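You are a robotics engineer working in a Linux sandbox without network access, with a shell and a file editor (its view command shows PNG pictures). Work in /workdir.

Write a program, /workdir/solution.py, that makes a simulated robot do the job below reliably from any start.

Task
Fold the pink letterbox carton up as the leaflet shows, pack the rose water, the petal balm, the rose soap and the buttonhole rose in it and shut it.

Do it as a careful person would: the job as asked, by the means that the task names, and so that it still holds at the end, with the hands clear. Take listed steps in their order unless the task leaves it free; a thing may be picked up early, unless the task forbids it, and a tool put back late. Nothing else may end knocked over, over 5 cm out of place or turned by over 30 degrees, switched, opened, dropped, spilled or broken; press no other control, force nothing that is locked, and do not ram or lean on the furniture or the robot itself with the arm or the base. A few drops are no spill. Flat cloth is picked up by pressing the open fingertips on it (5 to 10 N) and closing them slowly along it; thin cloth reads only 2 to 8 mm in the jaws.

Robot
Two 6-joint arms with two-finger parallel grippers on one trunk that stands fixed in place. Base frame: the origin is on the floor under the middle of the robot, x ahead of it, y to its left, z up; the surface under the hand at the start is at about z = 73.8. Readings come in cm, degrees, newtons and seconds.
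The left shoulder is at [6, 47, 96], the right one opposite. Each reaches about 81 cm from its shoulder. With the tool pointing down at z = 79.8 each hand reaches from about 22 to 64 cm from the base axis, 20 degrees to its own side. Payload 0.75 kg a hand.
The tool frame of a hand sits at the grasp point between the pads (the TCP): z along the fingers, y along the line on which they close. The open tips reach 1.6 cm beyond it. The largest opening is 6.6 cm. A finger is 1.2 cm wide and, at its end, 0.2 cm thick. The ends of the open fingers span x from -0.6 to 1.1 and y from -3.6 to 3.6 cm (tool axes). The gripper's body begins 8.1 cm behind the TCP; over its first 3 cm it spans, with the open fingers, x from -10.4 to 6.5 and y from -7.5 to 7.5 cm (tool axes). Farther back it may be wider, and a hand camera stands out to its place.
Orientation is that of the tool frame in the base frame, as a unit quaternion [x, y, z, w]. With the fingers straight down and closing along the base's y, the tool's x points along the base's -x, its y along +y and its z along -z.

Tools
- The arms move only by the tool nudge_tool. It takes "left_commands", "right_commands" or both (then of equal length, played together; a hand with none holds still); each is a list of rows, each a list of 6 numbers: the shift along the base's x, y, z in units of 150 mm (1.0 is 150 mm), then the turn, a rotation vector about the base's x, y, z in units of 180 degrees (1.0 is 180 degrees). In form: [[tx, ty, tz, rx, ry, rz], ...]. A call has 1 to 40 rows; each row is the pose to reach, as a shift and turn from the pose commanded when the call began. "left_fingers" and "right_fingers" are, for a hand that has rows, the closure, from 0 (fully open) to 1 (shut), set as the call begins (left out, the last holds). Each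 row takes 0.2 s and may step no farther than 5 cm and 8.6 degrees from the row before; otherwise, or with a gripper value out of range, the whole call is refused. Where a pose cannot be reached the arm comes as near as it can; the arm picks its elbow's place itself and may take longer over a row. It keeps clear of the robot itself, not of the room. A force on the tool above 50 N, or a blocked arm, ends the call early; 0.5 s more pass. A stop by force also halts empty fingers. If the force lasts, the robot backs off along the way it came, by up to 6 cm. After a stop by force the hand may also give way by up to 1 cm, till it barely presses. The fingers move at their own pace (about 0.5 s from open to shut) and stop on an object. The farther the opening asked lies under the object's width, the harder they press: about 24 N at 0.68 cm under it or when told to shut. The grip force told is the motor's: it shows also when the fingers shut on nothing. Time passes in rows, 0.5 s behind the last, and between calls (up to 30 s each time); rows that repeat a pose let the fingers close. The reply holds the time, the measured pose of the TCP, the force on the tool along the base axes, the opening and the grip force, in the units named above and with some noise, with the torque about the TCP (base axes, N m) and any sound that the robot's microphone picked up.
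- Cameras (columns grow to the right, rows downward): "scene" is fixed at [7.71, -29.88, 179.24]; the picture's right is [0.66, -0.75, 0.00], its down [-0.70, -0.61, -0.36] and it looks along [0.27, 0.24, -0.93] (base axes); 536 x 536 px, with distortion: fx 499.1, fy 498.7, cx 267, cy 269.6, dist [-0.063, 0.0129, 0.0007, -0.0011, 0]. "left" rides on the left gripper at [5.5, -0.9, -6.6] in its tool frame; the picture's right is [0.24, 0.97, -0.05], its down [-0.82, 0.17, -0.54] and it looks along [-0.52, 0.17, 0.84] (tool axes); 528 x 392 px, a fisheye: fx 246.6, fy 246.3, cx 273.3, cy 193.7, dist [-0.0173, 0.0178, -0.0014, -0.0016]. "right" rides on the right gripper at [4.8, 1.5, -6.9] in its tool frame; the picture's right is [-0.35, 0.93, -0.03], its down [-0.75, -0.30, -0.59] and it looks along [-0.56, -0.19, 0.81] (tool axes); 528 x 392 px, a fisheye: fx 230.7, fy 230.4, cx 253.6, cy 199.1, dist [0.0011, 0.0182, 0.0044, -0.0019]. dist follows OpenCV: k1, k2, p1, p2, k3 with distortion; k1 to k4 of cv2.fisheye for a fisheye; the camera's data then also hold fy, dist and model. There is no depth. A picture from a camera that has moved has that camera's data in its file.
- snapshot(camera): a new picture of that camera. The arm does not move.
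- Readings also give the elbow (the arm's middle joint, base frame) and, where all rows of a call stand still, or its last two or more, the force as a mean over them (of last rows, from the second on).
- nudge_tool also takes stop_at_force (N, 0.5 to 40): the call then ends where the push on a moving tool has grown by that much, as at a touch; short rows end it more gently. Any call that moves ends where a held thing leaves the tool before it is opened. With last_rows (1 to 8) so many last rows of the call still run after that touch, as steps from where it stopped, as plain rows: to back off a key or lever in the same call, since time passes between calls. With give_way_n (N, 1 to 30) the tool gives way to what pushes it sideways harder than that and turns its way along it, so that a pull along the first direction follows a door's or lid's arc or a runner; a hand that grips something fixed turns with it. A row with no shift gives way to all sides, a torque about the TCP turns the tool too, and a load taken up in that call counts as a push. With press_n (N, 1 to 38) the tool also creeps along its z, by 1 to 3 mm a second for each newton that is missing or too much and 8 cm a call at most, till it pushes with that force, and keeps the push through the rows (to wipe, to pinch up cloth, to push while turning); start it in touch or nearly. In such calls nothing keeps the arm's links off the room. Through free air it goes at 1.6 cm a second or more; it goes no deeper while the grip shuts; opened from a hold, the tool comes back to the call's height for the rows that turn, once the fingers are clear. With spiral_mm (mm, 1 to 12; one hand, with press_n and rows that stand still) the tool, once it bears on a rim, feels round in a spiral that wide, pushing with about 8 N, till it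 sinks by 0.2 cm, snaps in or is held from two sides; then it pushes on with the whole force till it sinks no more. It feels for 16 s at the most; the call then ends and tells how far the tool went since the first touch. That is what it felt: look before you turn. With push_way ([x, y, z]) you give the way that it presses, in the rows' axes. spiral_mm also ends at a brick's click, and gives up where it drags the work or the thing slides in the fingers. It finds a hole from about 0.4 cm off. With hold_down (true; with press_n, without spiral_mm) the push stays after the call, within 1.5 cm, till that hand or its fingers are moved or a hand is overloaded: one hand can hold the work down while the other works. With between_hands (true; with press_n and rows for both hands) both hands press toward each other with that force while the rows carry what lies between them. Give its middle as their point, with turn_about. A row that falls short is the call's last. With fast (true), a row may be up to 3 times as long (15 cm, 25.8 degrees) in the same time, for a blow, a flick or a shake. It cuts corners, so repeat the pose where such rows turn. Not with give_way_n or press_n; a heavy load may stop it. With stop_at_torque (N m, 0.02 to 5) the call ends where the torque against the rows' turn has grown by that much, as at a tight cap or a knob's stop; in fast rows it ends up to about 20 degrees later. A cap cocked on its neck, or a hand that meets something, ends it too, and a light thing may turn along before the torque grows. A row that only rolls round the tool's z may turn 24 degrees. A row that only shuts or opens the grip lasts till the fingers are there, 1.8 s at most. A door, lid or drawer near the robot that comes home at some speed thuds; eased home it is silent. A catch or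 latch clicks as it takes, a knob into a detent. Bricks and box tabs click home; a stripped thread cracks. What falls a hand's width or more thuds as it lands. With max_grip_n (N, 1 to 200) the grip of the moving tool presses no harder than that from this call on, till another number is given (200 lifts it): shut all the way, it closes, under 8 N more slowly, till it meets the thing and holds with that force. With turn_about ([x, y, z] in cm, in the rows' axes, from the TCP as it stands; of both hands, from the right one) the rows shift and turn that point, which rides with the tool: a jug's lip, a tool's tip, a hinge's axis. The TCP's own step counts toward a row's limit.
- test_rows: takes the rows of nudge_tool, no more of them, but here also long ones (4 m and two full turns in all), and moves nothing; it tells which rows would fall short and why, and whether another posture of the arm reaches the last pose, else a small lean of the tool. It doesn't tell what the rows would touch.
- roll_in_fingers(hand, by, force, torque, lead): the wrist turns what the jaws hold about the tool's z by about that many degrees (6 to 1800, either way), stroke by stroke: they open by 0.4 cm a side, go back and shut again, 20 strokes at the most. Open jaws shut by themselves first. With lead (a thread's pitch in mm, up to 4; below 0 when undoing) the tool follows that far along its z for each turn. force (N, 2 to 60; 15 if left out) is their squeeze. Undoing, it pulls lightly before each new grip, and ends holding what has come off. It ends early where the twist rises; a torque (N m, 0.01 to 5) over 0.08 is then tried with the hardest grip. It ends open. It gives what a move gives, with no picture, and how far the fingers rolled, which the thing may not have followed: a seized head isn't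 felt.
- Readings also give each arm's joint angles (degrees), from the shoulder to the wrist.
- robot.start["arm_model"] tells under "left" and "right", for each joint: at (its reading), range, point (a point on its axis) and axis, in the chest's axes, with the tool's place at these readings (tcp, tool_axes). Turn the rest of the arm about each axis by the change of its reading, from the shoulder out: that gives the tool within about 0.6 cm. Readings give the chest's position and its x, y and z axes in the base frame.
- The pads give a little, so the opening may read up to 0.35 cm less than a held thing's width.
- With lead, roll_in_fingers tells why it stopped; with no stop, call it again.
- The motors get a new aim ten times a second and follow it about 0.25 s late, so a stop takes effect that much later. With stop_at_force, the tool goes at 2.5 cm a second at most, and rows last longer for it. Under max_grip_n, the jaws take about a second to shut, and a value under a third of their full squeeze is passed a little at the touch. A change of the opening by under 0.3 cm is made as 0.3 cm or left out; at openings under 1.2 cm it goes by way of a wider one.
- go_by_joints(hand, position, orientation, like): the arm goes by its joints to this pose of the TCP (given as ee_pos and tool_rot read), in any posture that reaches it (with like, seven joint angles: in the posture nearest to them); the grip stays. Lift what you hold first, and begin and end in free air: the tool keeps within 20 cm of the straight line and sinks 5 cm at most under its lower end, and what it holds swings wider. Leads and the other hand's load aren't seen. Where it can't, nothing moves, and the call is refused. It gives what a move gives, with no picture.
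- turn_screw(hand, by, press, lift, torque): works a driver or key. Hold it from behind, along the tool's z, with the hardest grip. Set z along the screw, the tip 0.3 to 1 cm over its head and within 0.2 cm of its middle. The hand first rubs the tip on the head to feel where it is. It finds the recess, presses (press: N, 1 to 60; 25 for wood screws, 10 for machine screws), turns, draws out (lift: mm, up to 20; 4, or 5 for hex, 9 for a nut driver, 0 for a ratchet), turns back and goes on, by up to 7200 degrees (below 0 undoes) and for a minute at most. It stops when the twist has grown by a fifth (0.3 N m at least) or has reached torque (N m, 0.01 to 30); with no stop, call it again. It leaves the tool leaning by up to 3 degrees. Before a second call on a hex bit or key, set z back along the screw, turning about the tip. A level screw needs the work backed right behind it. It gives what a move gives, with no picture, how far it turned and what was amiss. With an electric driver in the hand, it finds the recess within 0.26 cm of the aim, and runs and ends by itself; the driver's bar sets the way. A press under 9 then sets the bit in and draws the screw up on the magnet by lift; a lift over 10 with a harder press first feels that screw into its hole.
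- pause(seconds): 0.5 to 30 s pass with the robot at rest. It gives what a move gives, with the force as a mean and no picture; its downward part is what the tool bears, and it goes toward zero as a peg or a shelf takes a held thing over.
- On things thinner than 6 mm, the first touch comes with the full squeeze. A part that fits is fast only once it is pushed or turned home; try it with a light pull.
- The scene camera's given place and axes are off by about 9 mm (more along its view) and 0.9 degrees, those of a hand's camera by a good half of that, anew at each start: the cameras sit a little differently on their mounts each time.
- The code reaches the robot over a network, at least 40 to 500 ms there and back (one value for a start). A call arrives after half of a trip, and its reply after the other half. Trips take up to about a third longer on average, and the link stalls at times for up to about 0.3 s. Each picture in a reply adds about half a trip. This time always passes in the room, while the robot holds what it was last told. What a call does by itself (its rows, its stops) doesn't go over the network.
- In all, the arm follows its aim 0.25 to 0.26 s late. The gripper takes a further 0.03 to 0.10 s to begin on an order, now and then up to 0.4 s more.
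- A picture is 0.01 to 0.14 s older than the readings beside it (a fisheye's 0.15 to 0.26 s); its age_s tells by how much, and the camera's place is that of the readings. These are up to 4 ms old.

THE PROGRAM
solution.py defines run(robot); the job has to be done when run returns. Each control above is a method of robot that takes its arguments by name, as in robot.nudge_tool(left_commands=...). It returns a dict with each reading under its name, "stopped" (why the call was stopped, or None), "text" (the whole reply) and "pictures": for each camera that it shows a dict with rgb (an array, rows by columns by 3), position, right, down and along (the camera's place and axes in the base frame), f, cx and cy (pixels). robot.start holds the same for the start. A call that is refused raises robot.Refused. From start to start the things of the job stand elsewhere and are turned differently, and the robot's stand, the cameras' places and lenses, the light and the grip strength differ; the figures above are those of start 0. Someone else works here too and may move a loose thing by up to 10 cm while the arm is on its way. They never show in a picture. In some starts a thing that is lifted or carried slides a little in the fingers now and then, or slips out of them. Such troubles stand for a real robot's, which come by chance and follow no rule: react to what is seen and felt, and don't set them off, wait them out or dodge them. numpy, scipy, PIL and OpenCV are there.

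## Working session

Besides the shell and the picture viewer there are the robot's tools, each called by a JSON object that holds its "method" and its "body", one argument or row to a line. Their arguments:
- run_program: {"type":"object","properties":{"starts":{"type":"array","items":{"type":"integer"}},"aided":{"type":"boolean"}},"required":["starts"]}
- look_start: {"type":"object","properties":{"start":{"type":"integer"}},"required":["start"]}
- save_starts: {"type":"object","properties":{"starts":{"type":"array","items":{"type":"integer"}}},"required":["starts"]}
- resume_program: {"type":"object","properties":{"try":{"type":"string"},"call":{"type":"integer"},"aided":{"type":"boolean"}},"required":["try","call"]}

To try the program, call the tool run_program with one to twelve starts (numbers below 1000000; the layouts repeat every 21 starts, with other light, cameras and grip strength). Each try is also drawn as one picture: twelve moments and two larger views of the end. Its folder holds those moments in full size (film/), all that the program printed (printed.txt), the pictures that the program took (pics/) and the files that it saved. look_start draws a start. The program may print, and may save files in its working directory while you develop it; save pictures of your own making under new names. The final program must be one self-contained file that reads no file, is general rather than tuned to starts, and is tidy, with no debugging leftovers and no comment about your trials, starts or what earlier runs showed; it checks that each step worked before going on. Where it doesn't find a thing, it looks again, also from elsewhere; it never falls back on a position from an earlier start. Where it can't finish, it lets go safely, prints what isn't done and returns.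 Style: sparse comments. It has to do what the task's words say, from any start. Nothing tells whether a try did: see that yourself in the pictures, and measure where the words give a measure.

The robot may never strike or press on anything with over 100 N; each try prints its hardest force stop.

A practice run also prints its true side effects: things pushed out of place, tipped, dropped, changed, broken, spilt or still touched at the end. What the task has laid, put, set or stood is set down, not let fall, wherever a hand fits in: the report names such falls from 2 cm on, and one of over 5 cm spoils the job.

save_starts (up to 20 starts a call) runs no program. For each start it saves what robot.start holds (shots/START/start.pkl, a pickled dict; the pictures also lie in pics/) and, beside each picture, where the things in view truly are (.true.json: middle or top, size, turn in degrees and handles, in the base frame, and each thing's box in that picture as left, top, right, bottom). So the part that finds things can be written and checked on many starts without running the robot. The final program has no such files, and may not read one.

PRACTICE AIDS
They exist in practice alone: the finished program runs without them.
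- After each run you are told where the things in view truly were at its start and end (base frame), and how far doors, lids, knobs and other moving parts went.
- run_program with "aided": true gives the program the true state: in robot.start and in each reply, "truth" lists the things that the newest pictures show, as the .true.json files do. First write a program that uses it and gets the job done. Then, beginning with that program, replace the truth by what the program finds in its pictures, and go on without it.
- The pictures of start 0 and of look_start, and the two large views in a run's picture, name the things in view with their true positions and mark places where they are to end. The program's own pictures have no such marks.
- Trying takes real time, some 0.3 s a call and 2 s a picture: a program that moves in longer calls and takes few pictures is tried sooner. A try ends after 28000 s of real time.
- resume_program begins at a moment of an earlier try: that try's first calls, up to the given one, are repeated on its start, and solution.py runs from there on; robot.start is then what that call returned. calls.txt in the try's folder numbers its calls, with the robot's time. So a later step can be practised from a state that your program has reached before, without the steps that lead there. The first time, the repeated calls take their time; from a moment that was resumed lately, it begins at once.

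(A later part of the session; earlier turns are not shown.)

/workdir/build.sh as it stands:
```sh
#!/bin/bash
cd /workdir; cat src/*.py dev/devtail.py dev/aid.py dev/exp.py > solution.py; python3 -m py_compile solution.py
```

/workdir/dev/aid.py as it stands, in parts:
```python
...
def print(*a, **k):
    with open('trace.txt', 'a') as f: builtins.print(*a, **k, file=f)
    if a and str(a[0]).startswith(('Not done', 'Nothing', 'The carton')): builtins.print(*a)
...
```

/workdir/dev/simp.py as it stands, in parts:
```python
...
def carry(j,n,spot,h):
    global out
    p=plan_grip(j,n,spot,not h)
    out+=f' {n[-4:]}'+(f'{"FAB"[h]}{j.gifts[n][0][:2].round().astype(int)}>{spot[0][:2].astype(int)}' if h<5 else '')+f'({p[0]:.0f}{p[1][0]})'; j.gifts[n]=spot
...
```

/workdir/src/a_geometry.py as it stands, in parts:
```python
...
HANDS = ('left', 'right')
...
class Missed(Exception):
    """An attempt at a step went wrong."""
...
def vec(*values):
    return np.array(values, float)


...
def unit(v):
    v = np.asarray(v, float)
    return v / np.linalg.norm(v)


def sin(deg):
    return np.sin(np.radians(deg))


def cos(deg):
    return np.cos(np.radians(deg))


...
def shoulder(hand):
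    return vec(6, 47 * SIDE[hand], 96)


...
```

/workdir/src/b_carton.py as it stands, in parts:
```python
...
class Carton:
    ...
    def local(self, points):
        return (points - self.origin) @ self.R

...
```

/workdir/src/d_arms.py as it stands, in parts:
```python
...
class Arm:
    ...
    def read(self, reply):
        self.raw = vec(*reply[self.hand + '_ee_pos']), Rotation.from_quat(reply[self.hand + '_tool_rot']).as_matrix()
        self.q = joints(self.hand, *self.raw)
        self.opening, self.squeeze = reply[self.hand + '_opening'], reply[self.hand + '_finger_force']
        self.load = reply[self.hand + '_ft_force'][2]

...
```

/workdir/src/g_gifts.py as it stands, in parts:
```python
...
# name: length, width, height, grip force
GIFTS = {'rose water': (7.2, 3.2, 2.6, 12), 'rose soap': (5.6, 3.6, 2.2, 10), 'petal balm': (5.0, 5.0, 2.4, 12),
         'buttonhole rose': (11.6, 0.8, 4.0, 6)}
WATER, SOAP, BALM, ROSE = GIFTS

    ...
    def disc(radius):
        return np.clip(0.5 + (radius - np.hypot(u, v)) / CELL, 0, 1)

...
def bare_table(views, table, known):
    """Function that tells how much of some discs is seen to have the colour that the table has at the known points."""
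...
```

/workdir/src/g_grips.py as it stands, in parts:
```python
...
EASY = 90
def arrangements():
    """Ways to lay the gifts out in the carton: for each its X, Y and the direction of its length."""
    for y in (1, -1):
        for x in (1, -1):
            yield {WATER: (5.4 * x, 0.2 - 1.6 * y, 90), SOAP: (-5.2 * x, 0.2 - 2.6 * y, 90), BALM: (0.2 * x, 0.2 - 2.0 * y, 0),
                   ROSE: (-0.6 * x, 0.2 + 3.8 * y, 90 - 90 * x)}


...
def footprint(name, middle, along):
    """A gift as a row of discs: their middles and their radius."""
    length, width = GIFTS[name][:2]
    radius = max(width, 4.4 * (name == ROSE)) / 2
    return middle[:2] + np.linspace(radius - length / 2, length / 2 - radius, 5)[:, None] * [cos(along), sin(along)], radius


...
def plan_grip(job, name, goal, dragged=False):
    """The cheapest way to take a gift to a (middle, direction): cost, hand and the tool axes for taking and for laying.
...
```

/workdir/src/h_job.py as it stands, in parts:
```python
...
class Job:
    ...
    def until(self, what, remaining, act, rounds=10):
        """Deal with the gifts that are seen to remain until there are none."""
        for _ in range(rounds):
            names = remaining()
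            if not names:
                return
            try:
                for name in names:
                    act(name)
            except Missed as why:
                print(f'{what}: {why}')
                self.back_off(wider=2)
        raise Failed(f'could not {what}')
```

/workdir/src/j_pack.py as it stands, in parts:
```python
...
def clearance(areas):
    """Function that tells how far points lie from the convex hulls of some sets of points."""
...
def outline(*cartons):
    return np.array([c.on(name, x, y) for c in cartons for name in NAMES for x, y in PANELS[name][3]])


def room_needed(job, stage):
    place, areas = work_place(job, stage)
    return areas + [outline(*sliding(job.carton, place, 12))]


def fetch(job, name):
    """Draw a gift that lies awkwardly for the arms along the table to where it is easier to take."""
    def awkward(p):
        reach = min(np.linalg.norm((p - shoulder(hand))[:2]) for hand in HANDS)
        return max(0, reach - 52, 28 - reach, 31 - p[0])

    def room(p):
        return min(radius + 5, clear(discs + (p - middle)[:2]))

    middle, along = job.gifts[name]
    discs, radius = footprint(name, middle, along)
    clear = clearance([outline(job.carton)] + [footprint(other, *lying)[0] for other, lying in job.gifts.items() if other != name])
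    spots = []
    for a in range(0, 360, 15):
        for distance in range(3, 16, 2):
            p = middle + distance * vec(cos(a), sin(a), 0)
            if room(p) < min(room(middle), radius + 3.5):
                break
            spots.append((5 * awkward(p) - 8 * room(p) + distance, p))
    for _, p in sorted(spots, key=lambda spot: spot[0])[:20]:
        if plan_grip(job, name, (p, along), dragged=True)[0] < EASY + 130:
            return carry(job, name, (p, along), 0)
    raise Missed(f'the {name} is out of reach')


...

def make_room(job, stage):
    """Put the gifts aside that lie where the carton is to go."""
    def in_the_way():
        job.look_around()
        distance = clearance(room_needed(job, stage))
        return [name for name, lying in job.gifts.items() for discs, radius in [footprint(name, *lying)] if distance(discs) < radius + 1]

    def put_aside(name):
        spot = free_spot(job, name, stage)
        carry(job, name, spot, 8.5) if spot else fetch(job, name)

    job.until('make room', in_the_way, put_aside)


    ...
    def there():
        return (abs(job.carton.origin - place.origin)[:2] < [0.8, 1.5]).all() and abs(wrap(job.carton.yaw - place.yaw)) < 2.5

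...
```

```bash
cd /workdir && cat dev/aid.py dev/exp.py dev/simp.py; sed -n 1,103p dev/devtail.py
```

```text
DEV['lenient'] = True
import builtins
def print(*a, **k):
    with open('trace.txt', 'a') as f: builtins.print(*a, **k, file=f)
    if a and str(a[0]).startswith(('Not done', 'Nothing', 'The carton')): builtins.print(*a)
def _packview(v): return dict(v.__dict__, rgb=v.rgb.astype(np.uint8))
def _cs(c): return (c.origin, c.yaw, c.angles)
def _fresh(): return [TN[k] for k, t in DEV['T'].items() if k in TN and t['n'] > DEV['n'] - 3]
def _keep(kind, views, **kw):
    pickle.dump(dict(kind=kind, n=DEV['n'], views=[_packview(v) for v in views], what=DEV.get('what'), arms={h: (a.pose, a.opening, a.q) for h, a in DEV_JOB[0].rig.arms.items()}, **kw), open('looks.pkl', 'ab'))
DEV_JOB = [None]
def true_gift(name, table):
    t = DEV['T'][name]; p = vec(*t['centre']) + DEV['ref'][0]; p[2] = table
    a = t['yaw'] - 90 * (name == ROSE); hint = DEV_JOB[0].gifts.get(name, (0, 0))[1]
    return p, a + 180 * (name == ROSE and cos(a - hint) < 0)
def _aided(): return 'carton' in DEV['T']
_look = Job.look
def _devlook(self, *outcomes, moved=2):
    prior = self.carton; t0 = time.process_time(); _look(self, *outcomes, moved=moved); dt = time.process_time() - t0
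    c = self.carton; t = true_carton(prior) if _aided() else None; expected = outcomes[0] if outcomes else {}
    _keep('track', self.views, prior=_cs(prior), expected=expected, outcomes=outcomes, moved=moved, trust=[1] + [0.4 if h.holds else 1 for h in self.hands.values()], truth=t and _cs(t), fresh=_fresh(), found=_cs(c))
    err = ''
    if t:
        d = t.local(c.origin)[:2]
        err = ' ERR' + (f' {d.round(2)} {wrap(c.yaw - t.yaw):.1f}' if np.linalg.norm(d) > .3 or abs(wrap(c.yaw - t.yaw)) > 1.3 else '') + ''.join(f' {n}={c.angles[n]:.0f}/{t.angles[n]:.0f}' for n in _fresh() if n not in ('top', 'inner') and abs(c.angles[n] - t.angles[n]) > (6 if n in expected else 99))
    if outcomes or moved > 2 or len(err) > 4:
        print(f"{DEV['last']['time_s']:.0f}s {DEV.get('what', '')[:14]}", tr(*expected) if t else f"[{DEV['n']}] {c.origin[:2].round(1)} y{c.yaw:.0f} " + ' '.join(f'{n}={c.angles[n]:.0f}' for n in expected), f'a{Sight(self.views[0]).agreement(c):.2f}', err * (len(err) > 4))
Job.look = _devlook
_find_gifts = find_gifts
def find_gifts(views, table, *a, **k):
    t = {n: true_gift(n, table) for n in GIFTS if n in DEV['T']} if _aided() else None
    g = _find_gifts(views, table, *a, **k); job = DEV_JOB[0]
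    if a:
        p = (a[0][0] + a[0][1]) / 2; name = min(job.gifts, key=lambda n: np.linalg.norm(job.gifts[n][0][:2] - p))
        _keep('close', views, name=name, prior=p, truth=t and t[name], found=g, carton=_cs(job.carton))
        print(f"  [{DEV['n']}] {name[-5:]}", *([f"at {g[name][0][:2].round(1)} {g[name][1]:.0f}", f'err {(g[name][0] - t[name][0])[:2].round(1)}' if t else ''] if name in g else ['NOT SEEN']))
    else:
        _keep('gifts', views if len(views) < 3 else [], truth=t, found=g)
        for n in GIFTS:
            if n not in g or t and n in t and np.linalg.norm((g[n][0] - t[n][0])[:2]) > 2: print('  GIFT ERR', DEV['n'], n, g.get(n), t and t.get(n))
    return g
_init = Job.__init__
def _devinit(self, *a):
    _init(self, *a); DEV_JOB[0] = self
    if _aided(): true_carton(self.carton)
    if 'calfit' in DEV: print('cal', len(DEV['calfit'][1]), np.sort(DEV['calfit'][1])[-3:].round(1), DEV.get('ref'))
    save_state('cal')
Job.__init__ = _devinit
def save_state(name):
    job = DEV_JOB[0]; DEV.pop('cal', None); out, globals()['print'] = print, lambda *a, **k: None
    job.rig.scene.rgb = None
    checkpoint(f"{DEV['n']}", job.rig, job.carton, {k: v for k, v in job.__dict__.items() if k not in ('rig', 'carton', 'hands', 'fore', 'rear', 'views')}, {h: x.holds for h, x in job.hands.items()})
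    globals()['print'] = out
def load_state(robot, run, call):
    d, (rig, carton, rest, holds) = unpack(pickle.load(open(f'/workdir/runs/{run}/ck_{call}.pkl', 'rb')))
    DEV.update(d); rig.robot = robot
    if robot is not None: _note(robot.start)
    job = Job.__new__(Job); _init(job, rig, carton); job.__dict__.update(rest); DEV_JOB[0] = job
    for h, x in holds.items(): job.hands[h].holds = x
    return job
_insist, _until = Job.insist, Job.until
def _devinsist(self, what, *a, **k):
    DEV['what'] = what; _insist(self, what, *a, **k); save_state(what); DEV['what'] = ''
def _devuntil(self, what, *a, **k):
    DEV['what'] = what; _until(self, what, *a, **k); save_state(what); DEV['what'] = ''
Job.insist, Job.until = _devinsist, _devuntil
full_run = run
def resume(robot):
    """Find the checkpoint that belongs to the resumed moment."""
    for f in sorted(glob.glob('/workdir/runs/*/ck_*.pkl'), reverse=True):
        last = pickle.load(open(f, 'rb'))[0].get('last', {})
        if abs(last.get('time_s', -99) - robot.start['time_s']) < 8 and all(np.linalg.norm(vec(*last[k]) - robot.start[k]) < 0.15 for k in ('left_ee_pos', 'right_ee_pos')):
            print('resumed', f)
            return load_state(robot, f.split('/')[3], f.split('ck_')[1][:-4])
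    raise SystemExit('no checkpoint')
def skip(job, *whats):
    inner = Job.insist
    Job.insist = lambda self, what, *a, **k: None if what in whats else inner(self, what, *a, **k)
def run(robot):
    t = robot.start['time_s']
    if t < 1: return full_run(robot)
    job = resume(robot)
    inner = Job.insist
    Job.insist = lambda self, *a, **k: inner(self, *a, **dict(k, tries=1))
    skip(job, 'lift the front wall')
    try: fold_front(job)
    except Failed: pass
import sys,time
from lib import *
class J: pass
def carry(j,n,spot,h):
    global out
    p=plan_grip(j,n,spot,not h)
    out+=f' {n[-4:]}'+(f'{"FAB"[h]}{j.gifts[n][0][:2].round().astype(int)}>{spot[0][:2].astype(int)}' if h<5 else '')+f'({p[0]:.0f}{p[1][0]})'; j.gifts[n]=spot
import lib; lib.carry=carry
for i in map(int,sys.argv[1:]) if sys.argv[1:] else range(21):
    T=truths(i); ct=T['pink letterbox carton']; tz=ct['centre'][2]-HALF
    j=J(); j.carton=Carton(vec(*ct['centre'][:2],tz),ct['yaw']); j.near=1 if cos(ct['yaw'])<0 else -1
    s=start(i); j.views=[View(s['pictures']['scene'])]
    f=find_gifts([View(s['pictures'][c]) for c in ('scene','left','right')],tz)
    j.gifts={}
    for n in GIFTS:
        if n not in T:
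            for k in (21,42):
                if n in truths(i+k): T[n]=truths(i+k)[n]
        if n not in T: continue
        a=T[n]['yaw']-90*(n==ROSE)
        if n==ROSE and n in f and cos(a-f[n][1])<0: a+=180
        j.gifts[n]=(vec(*T[n]['centre'][:2],tz),a)
    out=f'{i} c{j.carton.origin[:2].round()} {j.carton.yaw:.0f}:'
    t0=time.time()
    try:
        for stage in (0,1):
            d=clearance(room_needed(j,stage))
            for n in [n for n,l in j.gifts.items() for discs,r in [footprint(n,*l)] if d(discs)<r+1]:
                for _ in range(3):
                    spot=free_spot(j,n,stage)
                    if spot: break
                    fetch(j,n)
                carry(j,n,spot,stage+1)
            j.carton=work_place(j,stage)[0]
            if stage==0: j.carton=j.carton.folded({'side+':90,'side-':90,'front ear+':90,'front ear-':90,'front':90,'top':90,'inner':90,'back ear+':-38,'back ear-':-38})
        slot=lambda L,n:(j.carton.at(*L[n][:2],.45),j.carton.yaw+L[n][2])
        L=min(arrangements(),key=lambda L:sum(min(2*EASY,plan_grip(j,n,slot(L,n))[0]) for n in j.gifts)); out+=' |'
        for n in j.gifts:
            for _ in range(3):
                if plan_grip(j,n,slot(L,n))[0]>EASY: fetch(j,n)
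            carry(j,n,slot(L,n),10)
    except Missed as e: out+=f' MISSED {e}'
    print(out,f'{time.time()-t0:.0f}s')
import pickle, os, time, glob
np.set_printoptions(precision=2, suppress=True, linewidth=170)
DEV = {'n': 0, 'T': {}}
_call = Rig.call
def _note(r):
    for t in r.get('truth', []) or []:
        DEV['T'][t['name'].replace('pink letterbox carton', '').strip() or 'carton'] = dict(t, n=DEV['n'])
def _devcall(self, name, **kw):
    r = _call(self, name, **kw)
    DEV['n'] += 1; _note(r)
    if 'left_ee_pos' in r: DEV['last'] = {k: v for k, v in r.items() if k not in ('truth', 'pictures')}
    if 'left_ee_pos' in r: pickle.dump((DEV['n'], name, DEV['last'], {h: (a.sent, a.aim, a.pose) for h, a in self.arms.items()}, {k: v for k, v in DEV['T'].items() if v['n'] == DEV['n']}), open('log.pkl', 'ab'))
    extra = {k: r[k] for k in r if not k.endswith(('ee_pos','tool_rot','ft_force','moment','opening','finger_force','joint angles','elbow',"tool's z of",'chest position','chest axes')) and 'mean' not in k and k not in ('stopped', 'text', 'time_s', 'truth', 'pictures', 'taken', 'stops so far')}
    extra.update({k: r[k] for k in r if 'short' in k})
    if extra: print('  !!', DEV['n'], str(extra)[:150])
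    if r['stopped'] and 'limit' in r['stopped'] and not DEV.get('lenient'): print('STOP', tr()); raise SystemExit
    return r
Rig.call = _devcall
TN = {'front wall': 'front', 'wall top': 'top', 'inner wall': 'inner', 'back wall': 'back', 'lid': 'lid', 'lid flap': 'flap'}
for _w, _s in (('right', '+'), ('left', '-')):
    TN.update({_w + ' side': 'side' + _s, _w + ' front ear': 'front ear' + _s, _w + ' back ear': 'back ear' + _s, _w + ' lid wing': 'wing' + _s})
def true_angles():
    T = DEV['T']; ang = {TN[k]: t['now'] for k, t in T.items() if k in TN}
    n = max(t['n'] for k, t in T.items() if k in TN); fresh = {TN[k]: t for k, t in T.items() if k in TN and t['n'] == n}
    if not ('back' in fresh and 'lid' in fresh):
        ct = T['carton']; c = Carton(vec(*ct['centre']) - HALF * UP, ct['yaw'])
        pts = [(y, c.local(vec(*fresh[k]['pivot']))[1:]) for k, y in (('lid', 0), ('flap', 15.25), ('wing+', 7.6), ('wing-', 7.6)) if k in fresh]
        def miss(x):
            r = [(x[i] - ang[k]) * (1 if k in fresh else 0.004) for i, k in enumerate(('back', 'lid'))]
            for y, p in pts: r += [8.15 + 5.3 * cos(x[0]) + y * cos(x.sum()) - p[0], HALF + 5.3 * sin(x[0]) + y * sin(x.sum()) - p[1]]
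            return r
        ang['back'], ang['lid'] = least_squares(miss, [ang['back'], ang['lid'] + 5]).x
        T['back wall']['now'], T['lid']['now'] = ang['back'], ang['lid']
    return ang
def tr(*names):
    T = DEV['T']
    if 'carton' not in T: return ''
    true_angles(); c = T['carton']; old = DEV.setdefault('shown', {}); out = []
    for k, t in sorted(T.items()):
        if k in TN and (abs(t['now'] - old.get(k, 0)) > 1.5 or TN[k] in names or names == ('all',)):
            old[k] = t['now']; out.append(f"{TN[k].replace('front ear', 'fe').replace('back ear', 'be')}={t['now']:.0f}")
    return f"[{DEV['n']}] c{c['centre'][0]},{c['centre'][1]} y{c['yaw']:.0f} " + (f"tilt{c['tilt']} " if c['tilt'] else '') + ' '.join(out)
def checkpoint(name, *state):
    rig = state[0]; robot, rig.robot = rig.robot, None
    def pack(o):
        if isinstance(o, dict): return {k: pack(v) for k, v in o.items()}
        if isinstance(o, (list, tuple)): return type(o)(pack(v) for v in o)
        if type(o).__name__ in globals() and hasattr(o, '__dict__'): return {'__cls': type(o).__name__, **pack(o.__dict__)}
        return o
    pickle.dump(pack((DEV, state)), open(f'ck_{name}.pkl', 'wb')); rig.robot = robot
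    DEV.pop('cal', None)
    print('CHECKPOINT', name, 'call', DEV['n'])
def unpack(o):
    if isinstance(o, dict):
        d = {k: unpack(v) for k, v in o.items() if k != '__cls'}
        if '__cls' not in o: return d
        c = globals()[o['__cls']]; x = c.__new__(c); x.__dict__.update(d); return x
    if isinstance(o, (list, tuple)): return type(o)(unpack(v) for v in o)
    return o
def restore(robot, run, name):
    d, state = unpack(pickle.load(open(glob.glob(f'/workdir/runs/{run:03d}_*/ck_{name}.pkl')[0], 'rb')))
    DEV.update(d); state[0].robot = robot
    for a in state[0].arms.values(): a.__dict__.setdefault('sag', vec(0, 1.45, 0.4, 0, 0, 0))
    if robot is not None: DEV.pop('cal', None); _note(robot.start)
    return state
def st(rig, c, h, *names):
    a = rig.arms[h]
    print(f"{h[0]} tip{c.local(a.tip()).round(1)} e{((a.pose[0] - a.aim[0]) @ c.R).round(1)} F{(vec(*DEV['last'][h + '_ft_force']) @ c.R).round(0)} o{a.opening}", tr(*names))
def true_carton(c0=None):
    """Truth, moved into the calibrated frame."""
    T = DEV['T']; t = T['carton']
    def pose():
        yaw = t['yaw']; ang = true_angles(); m = Carton((*t['centre'][:2], 0), yaw, ang)
        A, B = [m.origin[:2]], [t['centre'][:2]]
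        piv = {'front': (0, -8.15), 'back': (0, 8.15), 'side+': (10.15, 0), 'side-': (-10.15, 0), 'lid': (0, 13.45), 'flap': (0, 28.7), 'top': (0, -13.5), 'inner': (0, -14.2)}
        for k, v in T.items():
            if TN.get(k) in piv and v['n'] == t['n'] and (TN[k] in ('front', 'back', 'side+', 'side-') or abs(v['pivot'][2] - t['centre'][2]) < 0.5):
                A.append(m.on(TN[k], *piv[TN[k]])[:2]); B.append(v['pivot'][:2])
        A, B = np.array(A), np.array(B); a, b = A - A.mean(0), B - B.mean(0)
        d = np.clip(np.degrees((a[:, 0] * b[:, 1] - a[:, 1] * b[:, 0]).sum() / ((a * a).sum() + 30)), -.5, .5)
        return np.r_[B.mean(0) + rot(UP, d)[:2, :2] @ a[0], 0], yaw + d
    o, yaw = pose()
    if 'ref' not in DEV: DEV['ref'] = (c0.origin - o, wrap(c0.yaw - yaw))
    return Carton(o + DEV['ref'][0], yaw + DEV['ref'][1], true_angles())
_send = Rig.send
def _devsend(self, wanted, **kw):
    for h, poses in wanted.items():
        q = np.array([joints(h, *p) for p in poses]); far = max(stretch(h, *p) for p in poses)
        jump = abs(np.diff(q, axis=0)).max() if len(q) > 1 else 0
        if far > 59.4 or q[:, 4].min() < 12 or q[:, 4].max() > 124 or abs(q[:, 5]).max() > 172 or jump > 40 or q[:, 1].max() > 69.5:
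            print(f'  LIMIT {DEV["n"] + 1} {h} reach {far:.1f} lo {q.min(0).round()} hi {q.max(0).round()}')
    why = _send(self, wanted, **kw)
    if why: print('  WHY', DEV['n'], why[:110])
    if why and 'left the' not in why and not DEV.get('lenient'): raise SystemExit
    return why
Rig.send = _devsend
class Dummy:
    """Stands in for the robot in dry runs."""
    start = {}; Refused = KeyError
    def __getattr__(self, name):
        return lambda **kw: {'stopped': None}
_picture = Rig.picture
Rig.picture = lambda self, camera: self.scene if isinstance(self.robot, Dummy) else _picture(self, camera)
```

```bash
cd /workdir/dev && export OMP_NUM_THREADS=1 OPENBLAS_NUM_THREADS=1 && cat lib.py && (python3 simp.py 0 1 2 3 4 5 6 7 8 9 > /tmp/a.txt & python3 simp.py 10 11 12 13 14 15 16 17 18 19 20 > /tmp/b.txt; wait; cat /tmp/a.txt /tmp/b.txt)
```

```text
import glob as _g
for _f in sorted(_g.glob('/workdir/src/*.py')): exec(compile(open(_f).read(),_f,'exec'))
from util import loadpic,truths,start,save,grid,lastrun,pickle,json,glob,os
def overlay(view,carton,scale=1,col=(0,255,0)):
    im=cv2.resize(view.rgb.astype(np.uint8),None,fx=scale,fy=scale,interpolation=cv2.INTER_CUBIC)
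    for p in (view.project(carton.edges()[0])+0.5)*scale-0.5:
        if abs(p).max()<5000: cv2.circle(im,(int(round(p[0])),int(round(p[1]))),0 if scale==1 else 1,col,-1)
    return im
exec(open('/workdir/dev/devtail.py').read())

def log(run):
    f=open(glob.glob(f'/workdir/runs/{run:03d}_*/log.pkl')[0] if isinstance(run,int) else f'/workdir/runs/{run}/log.pkl','rb'); out=[]
    while True:
        try: out.append(pickle.load(f))
        except EOFError: return out
def looks(run,kind=None):
    f=open(f'/workdir/runs/{run}/looks.pkl','rb'); out=[]
    while True:
        try: d=pickle.load(f)
        except EOFError: return out
        if d['kind']=='gifts': d['views']=d['views'] or prev['views']; d['carton']=prev['truth'] or prev['found']
        if d['kind']=='track': prev=d
        if kind in (None,d['kind']): out.append(d)
def mkview(d):
    v=View.__new__(View); v.__dict__.update(d); v.rgb=v.rgb.astype(np.float32); return v
def crop(view,carton,im,half=98,scale=2):
    u,v=(view.project(carton.at(0,5,0))*scale).astype(int); h=half*scale
    im=np.pad(im,((h,h),(h,h),(0,0))); return im[v:v+2*h,u:u+2*h]
0 c[33. -1.] 143: soapA[45 26]>[52 30](5l) balmA[58 20]>[32 30](10l) roseB[ 46 -42]>[ 42 -44](2r) | ater(29r) soap(4l) balm(10l) rose(2r) 1s
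1 c[43. 27.] 154: balmA[ 36 -21]>[ 58 -28](2r) roseA[ 60 -16]>[ 64 -18](49r) | ater(52l) soap(2l) balm(53r) rose(68r) 2s
2 c[43.  1.] 142: balmA[45 27]>[32 42](3l) roseA[ 43 -36]>[ 36 -38](4r) roseF[ 36 -38]>[ 39 -38](4r) roseB[ 39 -38]>[30 18](87r) | ater(7l) soap(21r) balm(20l) rose(7l) 3s
3 c[ 36. -15.] 149: aterA[44 21]>[52 30](3l) balmA[33 21]>[32 30](2l) | ater(3l) soapF[ 24 -54]>[ 31 -59](62r) soap(29r) balm(10l) rose(4r) 1s
4 c[46.  5.] 179: balmA[42 28]>[34 32](1l) roseA[ 51 -31]>[ 50 -38](16r) | ater(3l) soap(29r) balm(10l) rose(5r) 1s
5 c[47. 16.] -176: balmA[ 42 -27]>[ 56 -32](3r) roseF[ 68 -11]>[ 60 -24](142r) roseA[ 60 -24]>[ 64 -24](42r) | ater(2l) soap(29l) balm(42r) rose(36r) 5s
6 c[ 43. -16.] -5: soapA[34 18]>[58 30](89l) | aterF[68 18]>[61 22](89l) aterF[62 22]>[62 24](52l) aterF[62 25]>[60 22](61l) ater(155l) soap(2l) balm(20r) rose(6r) 2s
7 c[ 41. -15.] -11: balmA[34 30]>[34 34](0l) aterB[56 28]>[60 16](38l) balmB[34 34]>[30 38](0l) | aterF[60 16]>[60 31](33l) ater(20l) soap(13r) balm(12l) rose(2r) 1s
8 c[ 45. -16.] 42: | ater(6r) soap(18l) balmF[71 19]>[60 29](54l) balm(10l) rose(6r) 1s
9 c[43. -3.] 163: balmB[ 46 -41]>[ 38 -44](0r) | ater(3l) soap(28l) balm(35r) rose(5r) 1s
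10 c[43. -1.] 153: aterA[41 27]>[34 32](4l) soapA[63 21]>[54 32](28l) | ater(3l) soap(32l) balm(37r) rose(4r) 2s
11 c[48.  3.] 172: aterB[ 35 -35]>[ 46 -44](1r) | ater(29r) soap(2l) balm(70l) rose(2r) 2s
12 c[42.  8.] 175: roseA[ 54 -24]>[ 52 -34](2r) | ater(28r) soap(3l) balm(10l) rose(17r) 1s
13 c[42.  4.] -169: balmA[59 28]>[62 34](10l) roseA[ 58 -31]>[ 56 -34](2r) aterB[ 43 -36]>[ 48 -42](4r) | ater(30r) soap(14l) balm(10l) rose(2r) 1s
14 c[42.  0.] -178: balmA[63 26]>[56 30](16l) roseB[ 39 -37]>[ 50 -40](35r) | ater(2l) soap(30r) balm(10l) rose(4r) 1s
15 c[42. -0.] -159: aterA[38 30]>[30 30](1l) | ater(2l) soap(27r) balm(10l) rose(4r) 1s
16 c[42.  2.] 180: balmA[34 27]>[30 30](1l) roseA[ 55 -30]>[ 54 -36](17r) | ater(12r) soapF[65 32]>[56 34](20l) soap(30l) balm(10l) rose(5r) 1s
17 c[41. -1.] 161: balmA[45 23]>[52 30](3l) roseB[ 55 -31]>[ 58 -30](12r) | aterF[66 28]>[54 38](35l) ater(30l) soap(13r) balm(10l) rose(4r) 1s
18 c[43.  5.] 168: aterA[54 25]>[56 32](5l) balmA[47 34]>[46 36](2l) soapB[ 41 -41]>[ 54 -34](6r) | ater(4l) soap(31r) balm(10l) rose(4r) 1s
19 c[43.  4.] -179: soapA[ 37 -31]>[ 36 -34](82r) balmA[51 27]>[54 32](1l) roseA[ 49 -33]>[ 52 -36](0r) soapB[ 36 -34]>[ 42 -44](2r) | ater(3l) soap(29r) balm(10l) rose(4r) 2s
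20 c[47. 13.] 165: soapA[34 30]>[30 32](6l) | ater(30r) soap(4l) balm(10l) rose(3r) 1s
```

```bash
cd /workdir && cat dev/ed.py && cat > /tmp/e.py <<'E'
import sys; sys.path.insert(0,'/workdir/dev'); from ed import *
f='/workdir/src/j_pack.py'
s=open(f).read()
a=s.index('def fetch(job, name):'); b=s.index('def make_room(job, stage):')
s=s[:a]+'''def handy(p):
    """The nearest place to this one where an arm works with ease."""
    way = min(((shoulder(hand) - p) * [1, 1, 0] for hand in HANDS), key=np.linalg.norm)
    p = p + way - unit(way) * np.clip(np.linalg.norm(way), 28, 52)
    return p + X * max(0, 31 - p[0])


def best_spot(job, name, spots, limit, dragged=False):
    """Of some (drawback, spot), the best one when the effort of taking a gift there is counted in."""
    best = (np.inf, None)
    for drawback, spot in sorted(spots, key=lambda spot: spot[0])[:120]:
        if drawback < best[0]:
            cost = plan_grip(job, name, spot, dragged)[0]
            if cost < limit and drawback + 0.3 * cost < best[0]:
                best = (drawback + 0.3 * cost, spot)
    return best[1]


def fetch(job, name):
    """Draw a gift that lies awkwardly for the arms along the table to where it is easier to take."""
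    def room(p):
        return min(radius + 5, clear(discs + (p - middle)[:2]))

    middle, along = job.gifts[name]
    discs, radius = footprint(name, middle, along)
    clear = clearance([outline(job.carton)] + [footprint(other, *lying)[0] for other, lying in job.gifts.items() if other != name])
    spots = []
    for a in range(0, 360, 15):
        for distance in range(3, 16, 2):
            p = middle + distance * vec(cos(a), sin(a), 0)
            if room(p) < min(room(middle), radius + 3.5):
                break
            spots.append((5 * np.linalg.norm(handy(p) - p) - 8 * room(p) + distance, (p, along)))
    spot = best_spot(job, name, spots, EASY + 130, dragged=True)
    if not spot:
        raise Missed(f'the {name} is out of reach')
    carry(job, name, spot, 0)


def free_spot(job, name, stage):
    """The nearest place on bare table where a gift is out of the way, if it is easy to take there."""
    middle, along = job.gifts[name]
    others = [np.vstack([footprint(other, p, a)[0] for p in (at, handy(at))]) for other, (at, a) in job.gifts.items() if other != name]
    now, later, apart = clearance(room_needed(job, stage)), clearance(room_needed(job, 1)), clearance(others)
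    known = clearance([np.vstack([*others, middle[:2], *(area[:, :2] for area in room_needed(job, 0))])])
    around = np.array([lying[0][:2] + 5 * vec(cos(a), sin(a)) for lying in job.gifts.values() for a in range(0, 360, 20)])
    bare = bare_table(job.views, middle[2], around)
    spots = []
    for p in (vec(x, y, middle[2]) for x in range(30, 66, 2) for y in range(-60, 61, 2)):
        for twist in {BALM: (0,), ROSE: (0, -45, 45, -90, 90)}.get(name, (0, -45, 45, 90)):
            discs, radius = footprint(name, p, along + twist)
            if now(discs) > radius + 2.2 and apart(discs) > radius + 6:
                doubt = max(known(disc[None]) for disc in discs[::2]) + 15 * (1 - bare(discs, radius + 2))
                spots.append((np.linalg.norm(p - middle) + abs(twist) / 20 + 0.3 * doubt ** 2 + 3 * np.linalg.norm(handy(p) - p)
                              + 25 * (later(discs) < radius + 2.2), (p, along + twist)))
    return best_spot(job, name, spots, EASY)


'''+s[b:]
open(f,'w').write(s)
E
python3 /tmp/e.py; cd dev; export OMP_NUM_THREADS=1 OPENBLAS_NUM_THREADS=1; (python3 simp.py 0 1 2 3 4 5 6 7 8 9 > /tmp/a.txt & python3 simp.py 10 11 12 13 14 15 16 17 18 19 20 > /tmp/b.txt; wait; cat /tmp/a.txt /tmp/b.txt)
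```

```text
import os; os.chdir('/workdir')
def rep(f,a,b):
    s=open(f).read(); assert s.count(a)==1,(f,a,s.count(a)); open(f,'w').write(s.replace(a,b))
def between(f,a,b,new):
    s=open(f).read(); i=s.index(a); j=s.index(b,i); open(f,'w').write(s[:i]+new+s[j:])
0 c[33. -1.] 143: soapA[45 26]>[32 30](5l) balmA[58 20]>[54 30](11l) roseB[ 46 -42]>[ 42 -46](3r) | ater(29r) soap(4l) balm(10l) rose(3r) 2s
1 c[43. 27.] 154: balmA[ 36 -21]>[ 54 -34](2r) roseA[ 60 -16]>[ 62 -22](26r) | ater(2l) soap(28l) balm(38r) rose(52r) 2s
2 c[43.  1.] 142: balmA[45 27]>[32 42](3l) roseA[ 43 -36]>[ 54 -46](3r) | ater(4l) soap(29r) balm(11l) rose(6r) 1s
3 c[ 36. -15.] 149: aterA[44 21]>[52 30](2l) balmA[33 21]>[32 30](2l) | ater(2l) soapF[ 24 -54]>[ 31 -59](62r) soap(29r) balm(10l) rose(4r) 7s
4 c[46.  5.] 179: balmA[42 28]>[34 32](1l) roseA[ 51 -31]>[ 50 -38](16r) | ater(3l) soap(29r) balm(10l) rose(5r) 1s
5 c[47. 16.] -176: balmA[ 42 -27]>[ 56 -32](3r) roseF[ 68 -11]>[ 60 -24](142r) roseA[ 60 -24]>[ 64 -22](26r) | ater(2l) soap(29l) balm(41r) rose(53r) 17s
6 c[ 43. -16.] -5: soapA[34 18]>[48 32](88l) soapB[48 32]>[50 36](2l) | aterF[68 18]>[61 29](89l) ater(11l) soap(34l) balm(20r) rose(5r) 9s
7 c[ 41. -15.] -11: balmA[34 30]>[34 34](0l) aterB[56 28]>[62 34](12l) balmB[34 34]>[30 38](0l) | ater(19l) soap(13r) balm(12l) rose(2r) 1s
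8 c[ 45. -16.] 42: | ater(6r) soap(18l) balmF[71 19]>[60 29](54l) balm(10l) rose(6r) 2s
9 c[43. -3.] 163: balmB[ 46 -41]>[ 38 -44](0r) | ater(3l) soap(28l) balm(35r) rose(5r) 1s
10 c[43. -1.] 153: aterA[41 27]>[34 32](4l) soapA[63 21]>[54 32](28l) | ater(3l) soap(32l) balm(37r) rose(4r) 2s
11 c[48.  3.] 172: aterB[ 35 -35]>[ 46 -44](1r) | ater(29r) soap(2l) balm(70l) rose(2r) 2s
12 c[42.  8.] 175: roseA[ 54 -24]>[ 52 -34](2r) | ater(28r) soap(3l) balm(10l) rose(17r) 1s
13 c[42.  4.] -169: balmA[59 28]>[62 34](10l) roseA[ 58 -31]>[ 56 -34](2r) aterB[ 43 -36]>[ 48 -42](4r) | ater(30r) soap(14l) balm(10l) rose(2r) 1s
14 c[42.  0.] -178: balmA[63 26]>[54 30](16l) roseB[ 39 -37]>[ 50 -40](33r) | ater(2l) soap(30r) balm(10l) rose(6r) 2s
15 c[42. -0.] -159: aterA[38 30]>[32 30](1l) | ater(2l) soap(27r) balm(10l) rose(4r) 1s
16 c[42.  2.] 180: balmA[34 27]>[30 30](1l) roseA[ 55 -30]>[ 54 -36](17r) | ater(12r) soapF[65 32]>[55 32](20l) soap(30l) balm(10l) rose(5r) 1s
17 c[41. -1.] 161: balmA[45 23]>[48 36](3l) roseB[ 55 -31]>[ 58 -30](12r) | aterF[66 28]>[54 27](36l) ater(30l) soap(13r) balm(10l) rose(4r) 2s
18 c[43.  5.] 168: aterA[54 25]>[56 32](3l) balmA[47 34]>[46 36](2l) soapB[ 41 -41]>[ 50 -36](4r) | ater(48l) soap(11r) balm(10l) rose(2r) 1s
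19 c[43.  4.] -179: soapA[ 37 -31]>[ 36 -34](80r) balmA[51 27]>[54 32](1l) roseA[ 49 -33]>[ 52 -36](0r) soapB[ 36 -34]>[ 42 -44](1r) | ater(3l) soap(29r) balm(10l) rose(4r) 2s
20 c[47. 13.] 165: soapA[34 30]>[30 32](6l) | ater(30r) soap(4l) balm(10l) rose(3r) 1s
```

```bash
cd /workdir && cat > /tmp/e.py <<'E'
import sys; sys.path.insert(0,'/workdir/dev'); from ed import *
rep('src/g_gifts.py',"""GIFTS = {'rose water': (7.2, 3.2, 2.6, 12), 'rose soap': (5.6, 3.6, 2.2, 10), 'petal balm': (5.0, 5.0, 2.4, 12),""","""GIFTS = {'rose water': (7.2, 3.2, 2.6, 12), 'petal balm': (5.0, 5.0, 2.4, 12), 'rose soap': (5.6, 3.6, 2.2, 10),""")
rep('src/g_gifts.py',"WATER, SOAP, BALM, ROSE = GIFTS","WATER, BALM, SOAP, ROSE = GIFTS")
rep('src/g_grips.py',"BALM: (0.2 * x,","BALM: (0.5 * x,")
rep('src/h_job.py','''        """Deal with the gifts that are seen to remain until there are none."""
        for _ in range(rounds):
            names = remaining()
            if not names:
                return
            try:
                for name in names:
                    act(name)
            except Missed as why:
                print(f'{what}: {why}')
''','''        """Deal with the gifts that are seen to remain until there are none; one that keeps failing goes last."""
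        failures = []
        for _ in range(rounds):
            names = remaining()
            if not names:
                return
            try:
                for name in sorted(names, key=lambda name: failures.count(name) // 2):
                    act(name)
            except Missed as why:
                print(f'{what}: {why}')
                failures.append(name)
''')
rep('dev/aid.py',"    if a:\n        p =","    if k.get('lenience') == 0.25:\n        print('  inside', {n[-4:]: job.carton.local(v[0])[:2].round(1).tolist() for n, v in g.items()})\n    elif a:\n        p =")
rep('dev/aid.py',"            if n not in g or t and","            if n in job.packed: continue\n            if n not in g or t and")
E
python3 /tmp/e.py && ./build.sh
```

```text
(no output)
```

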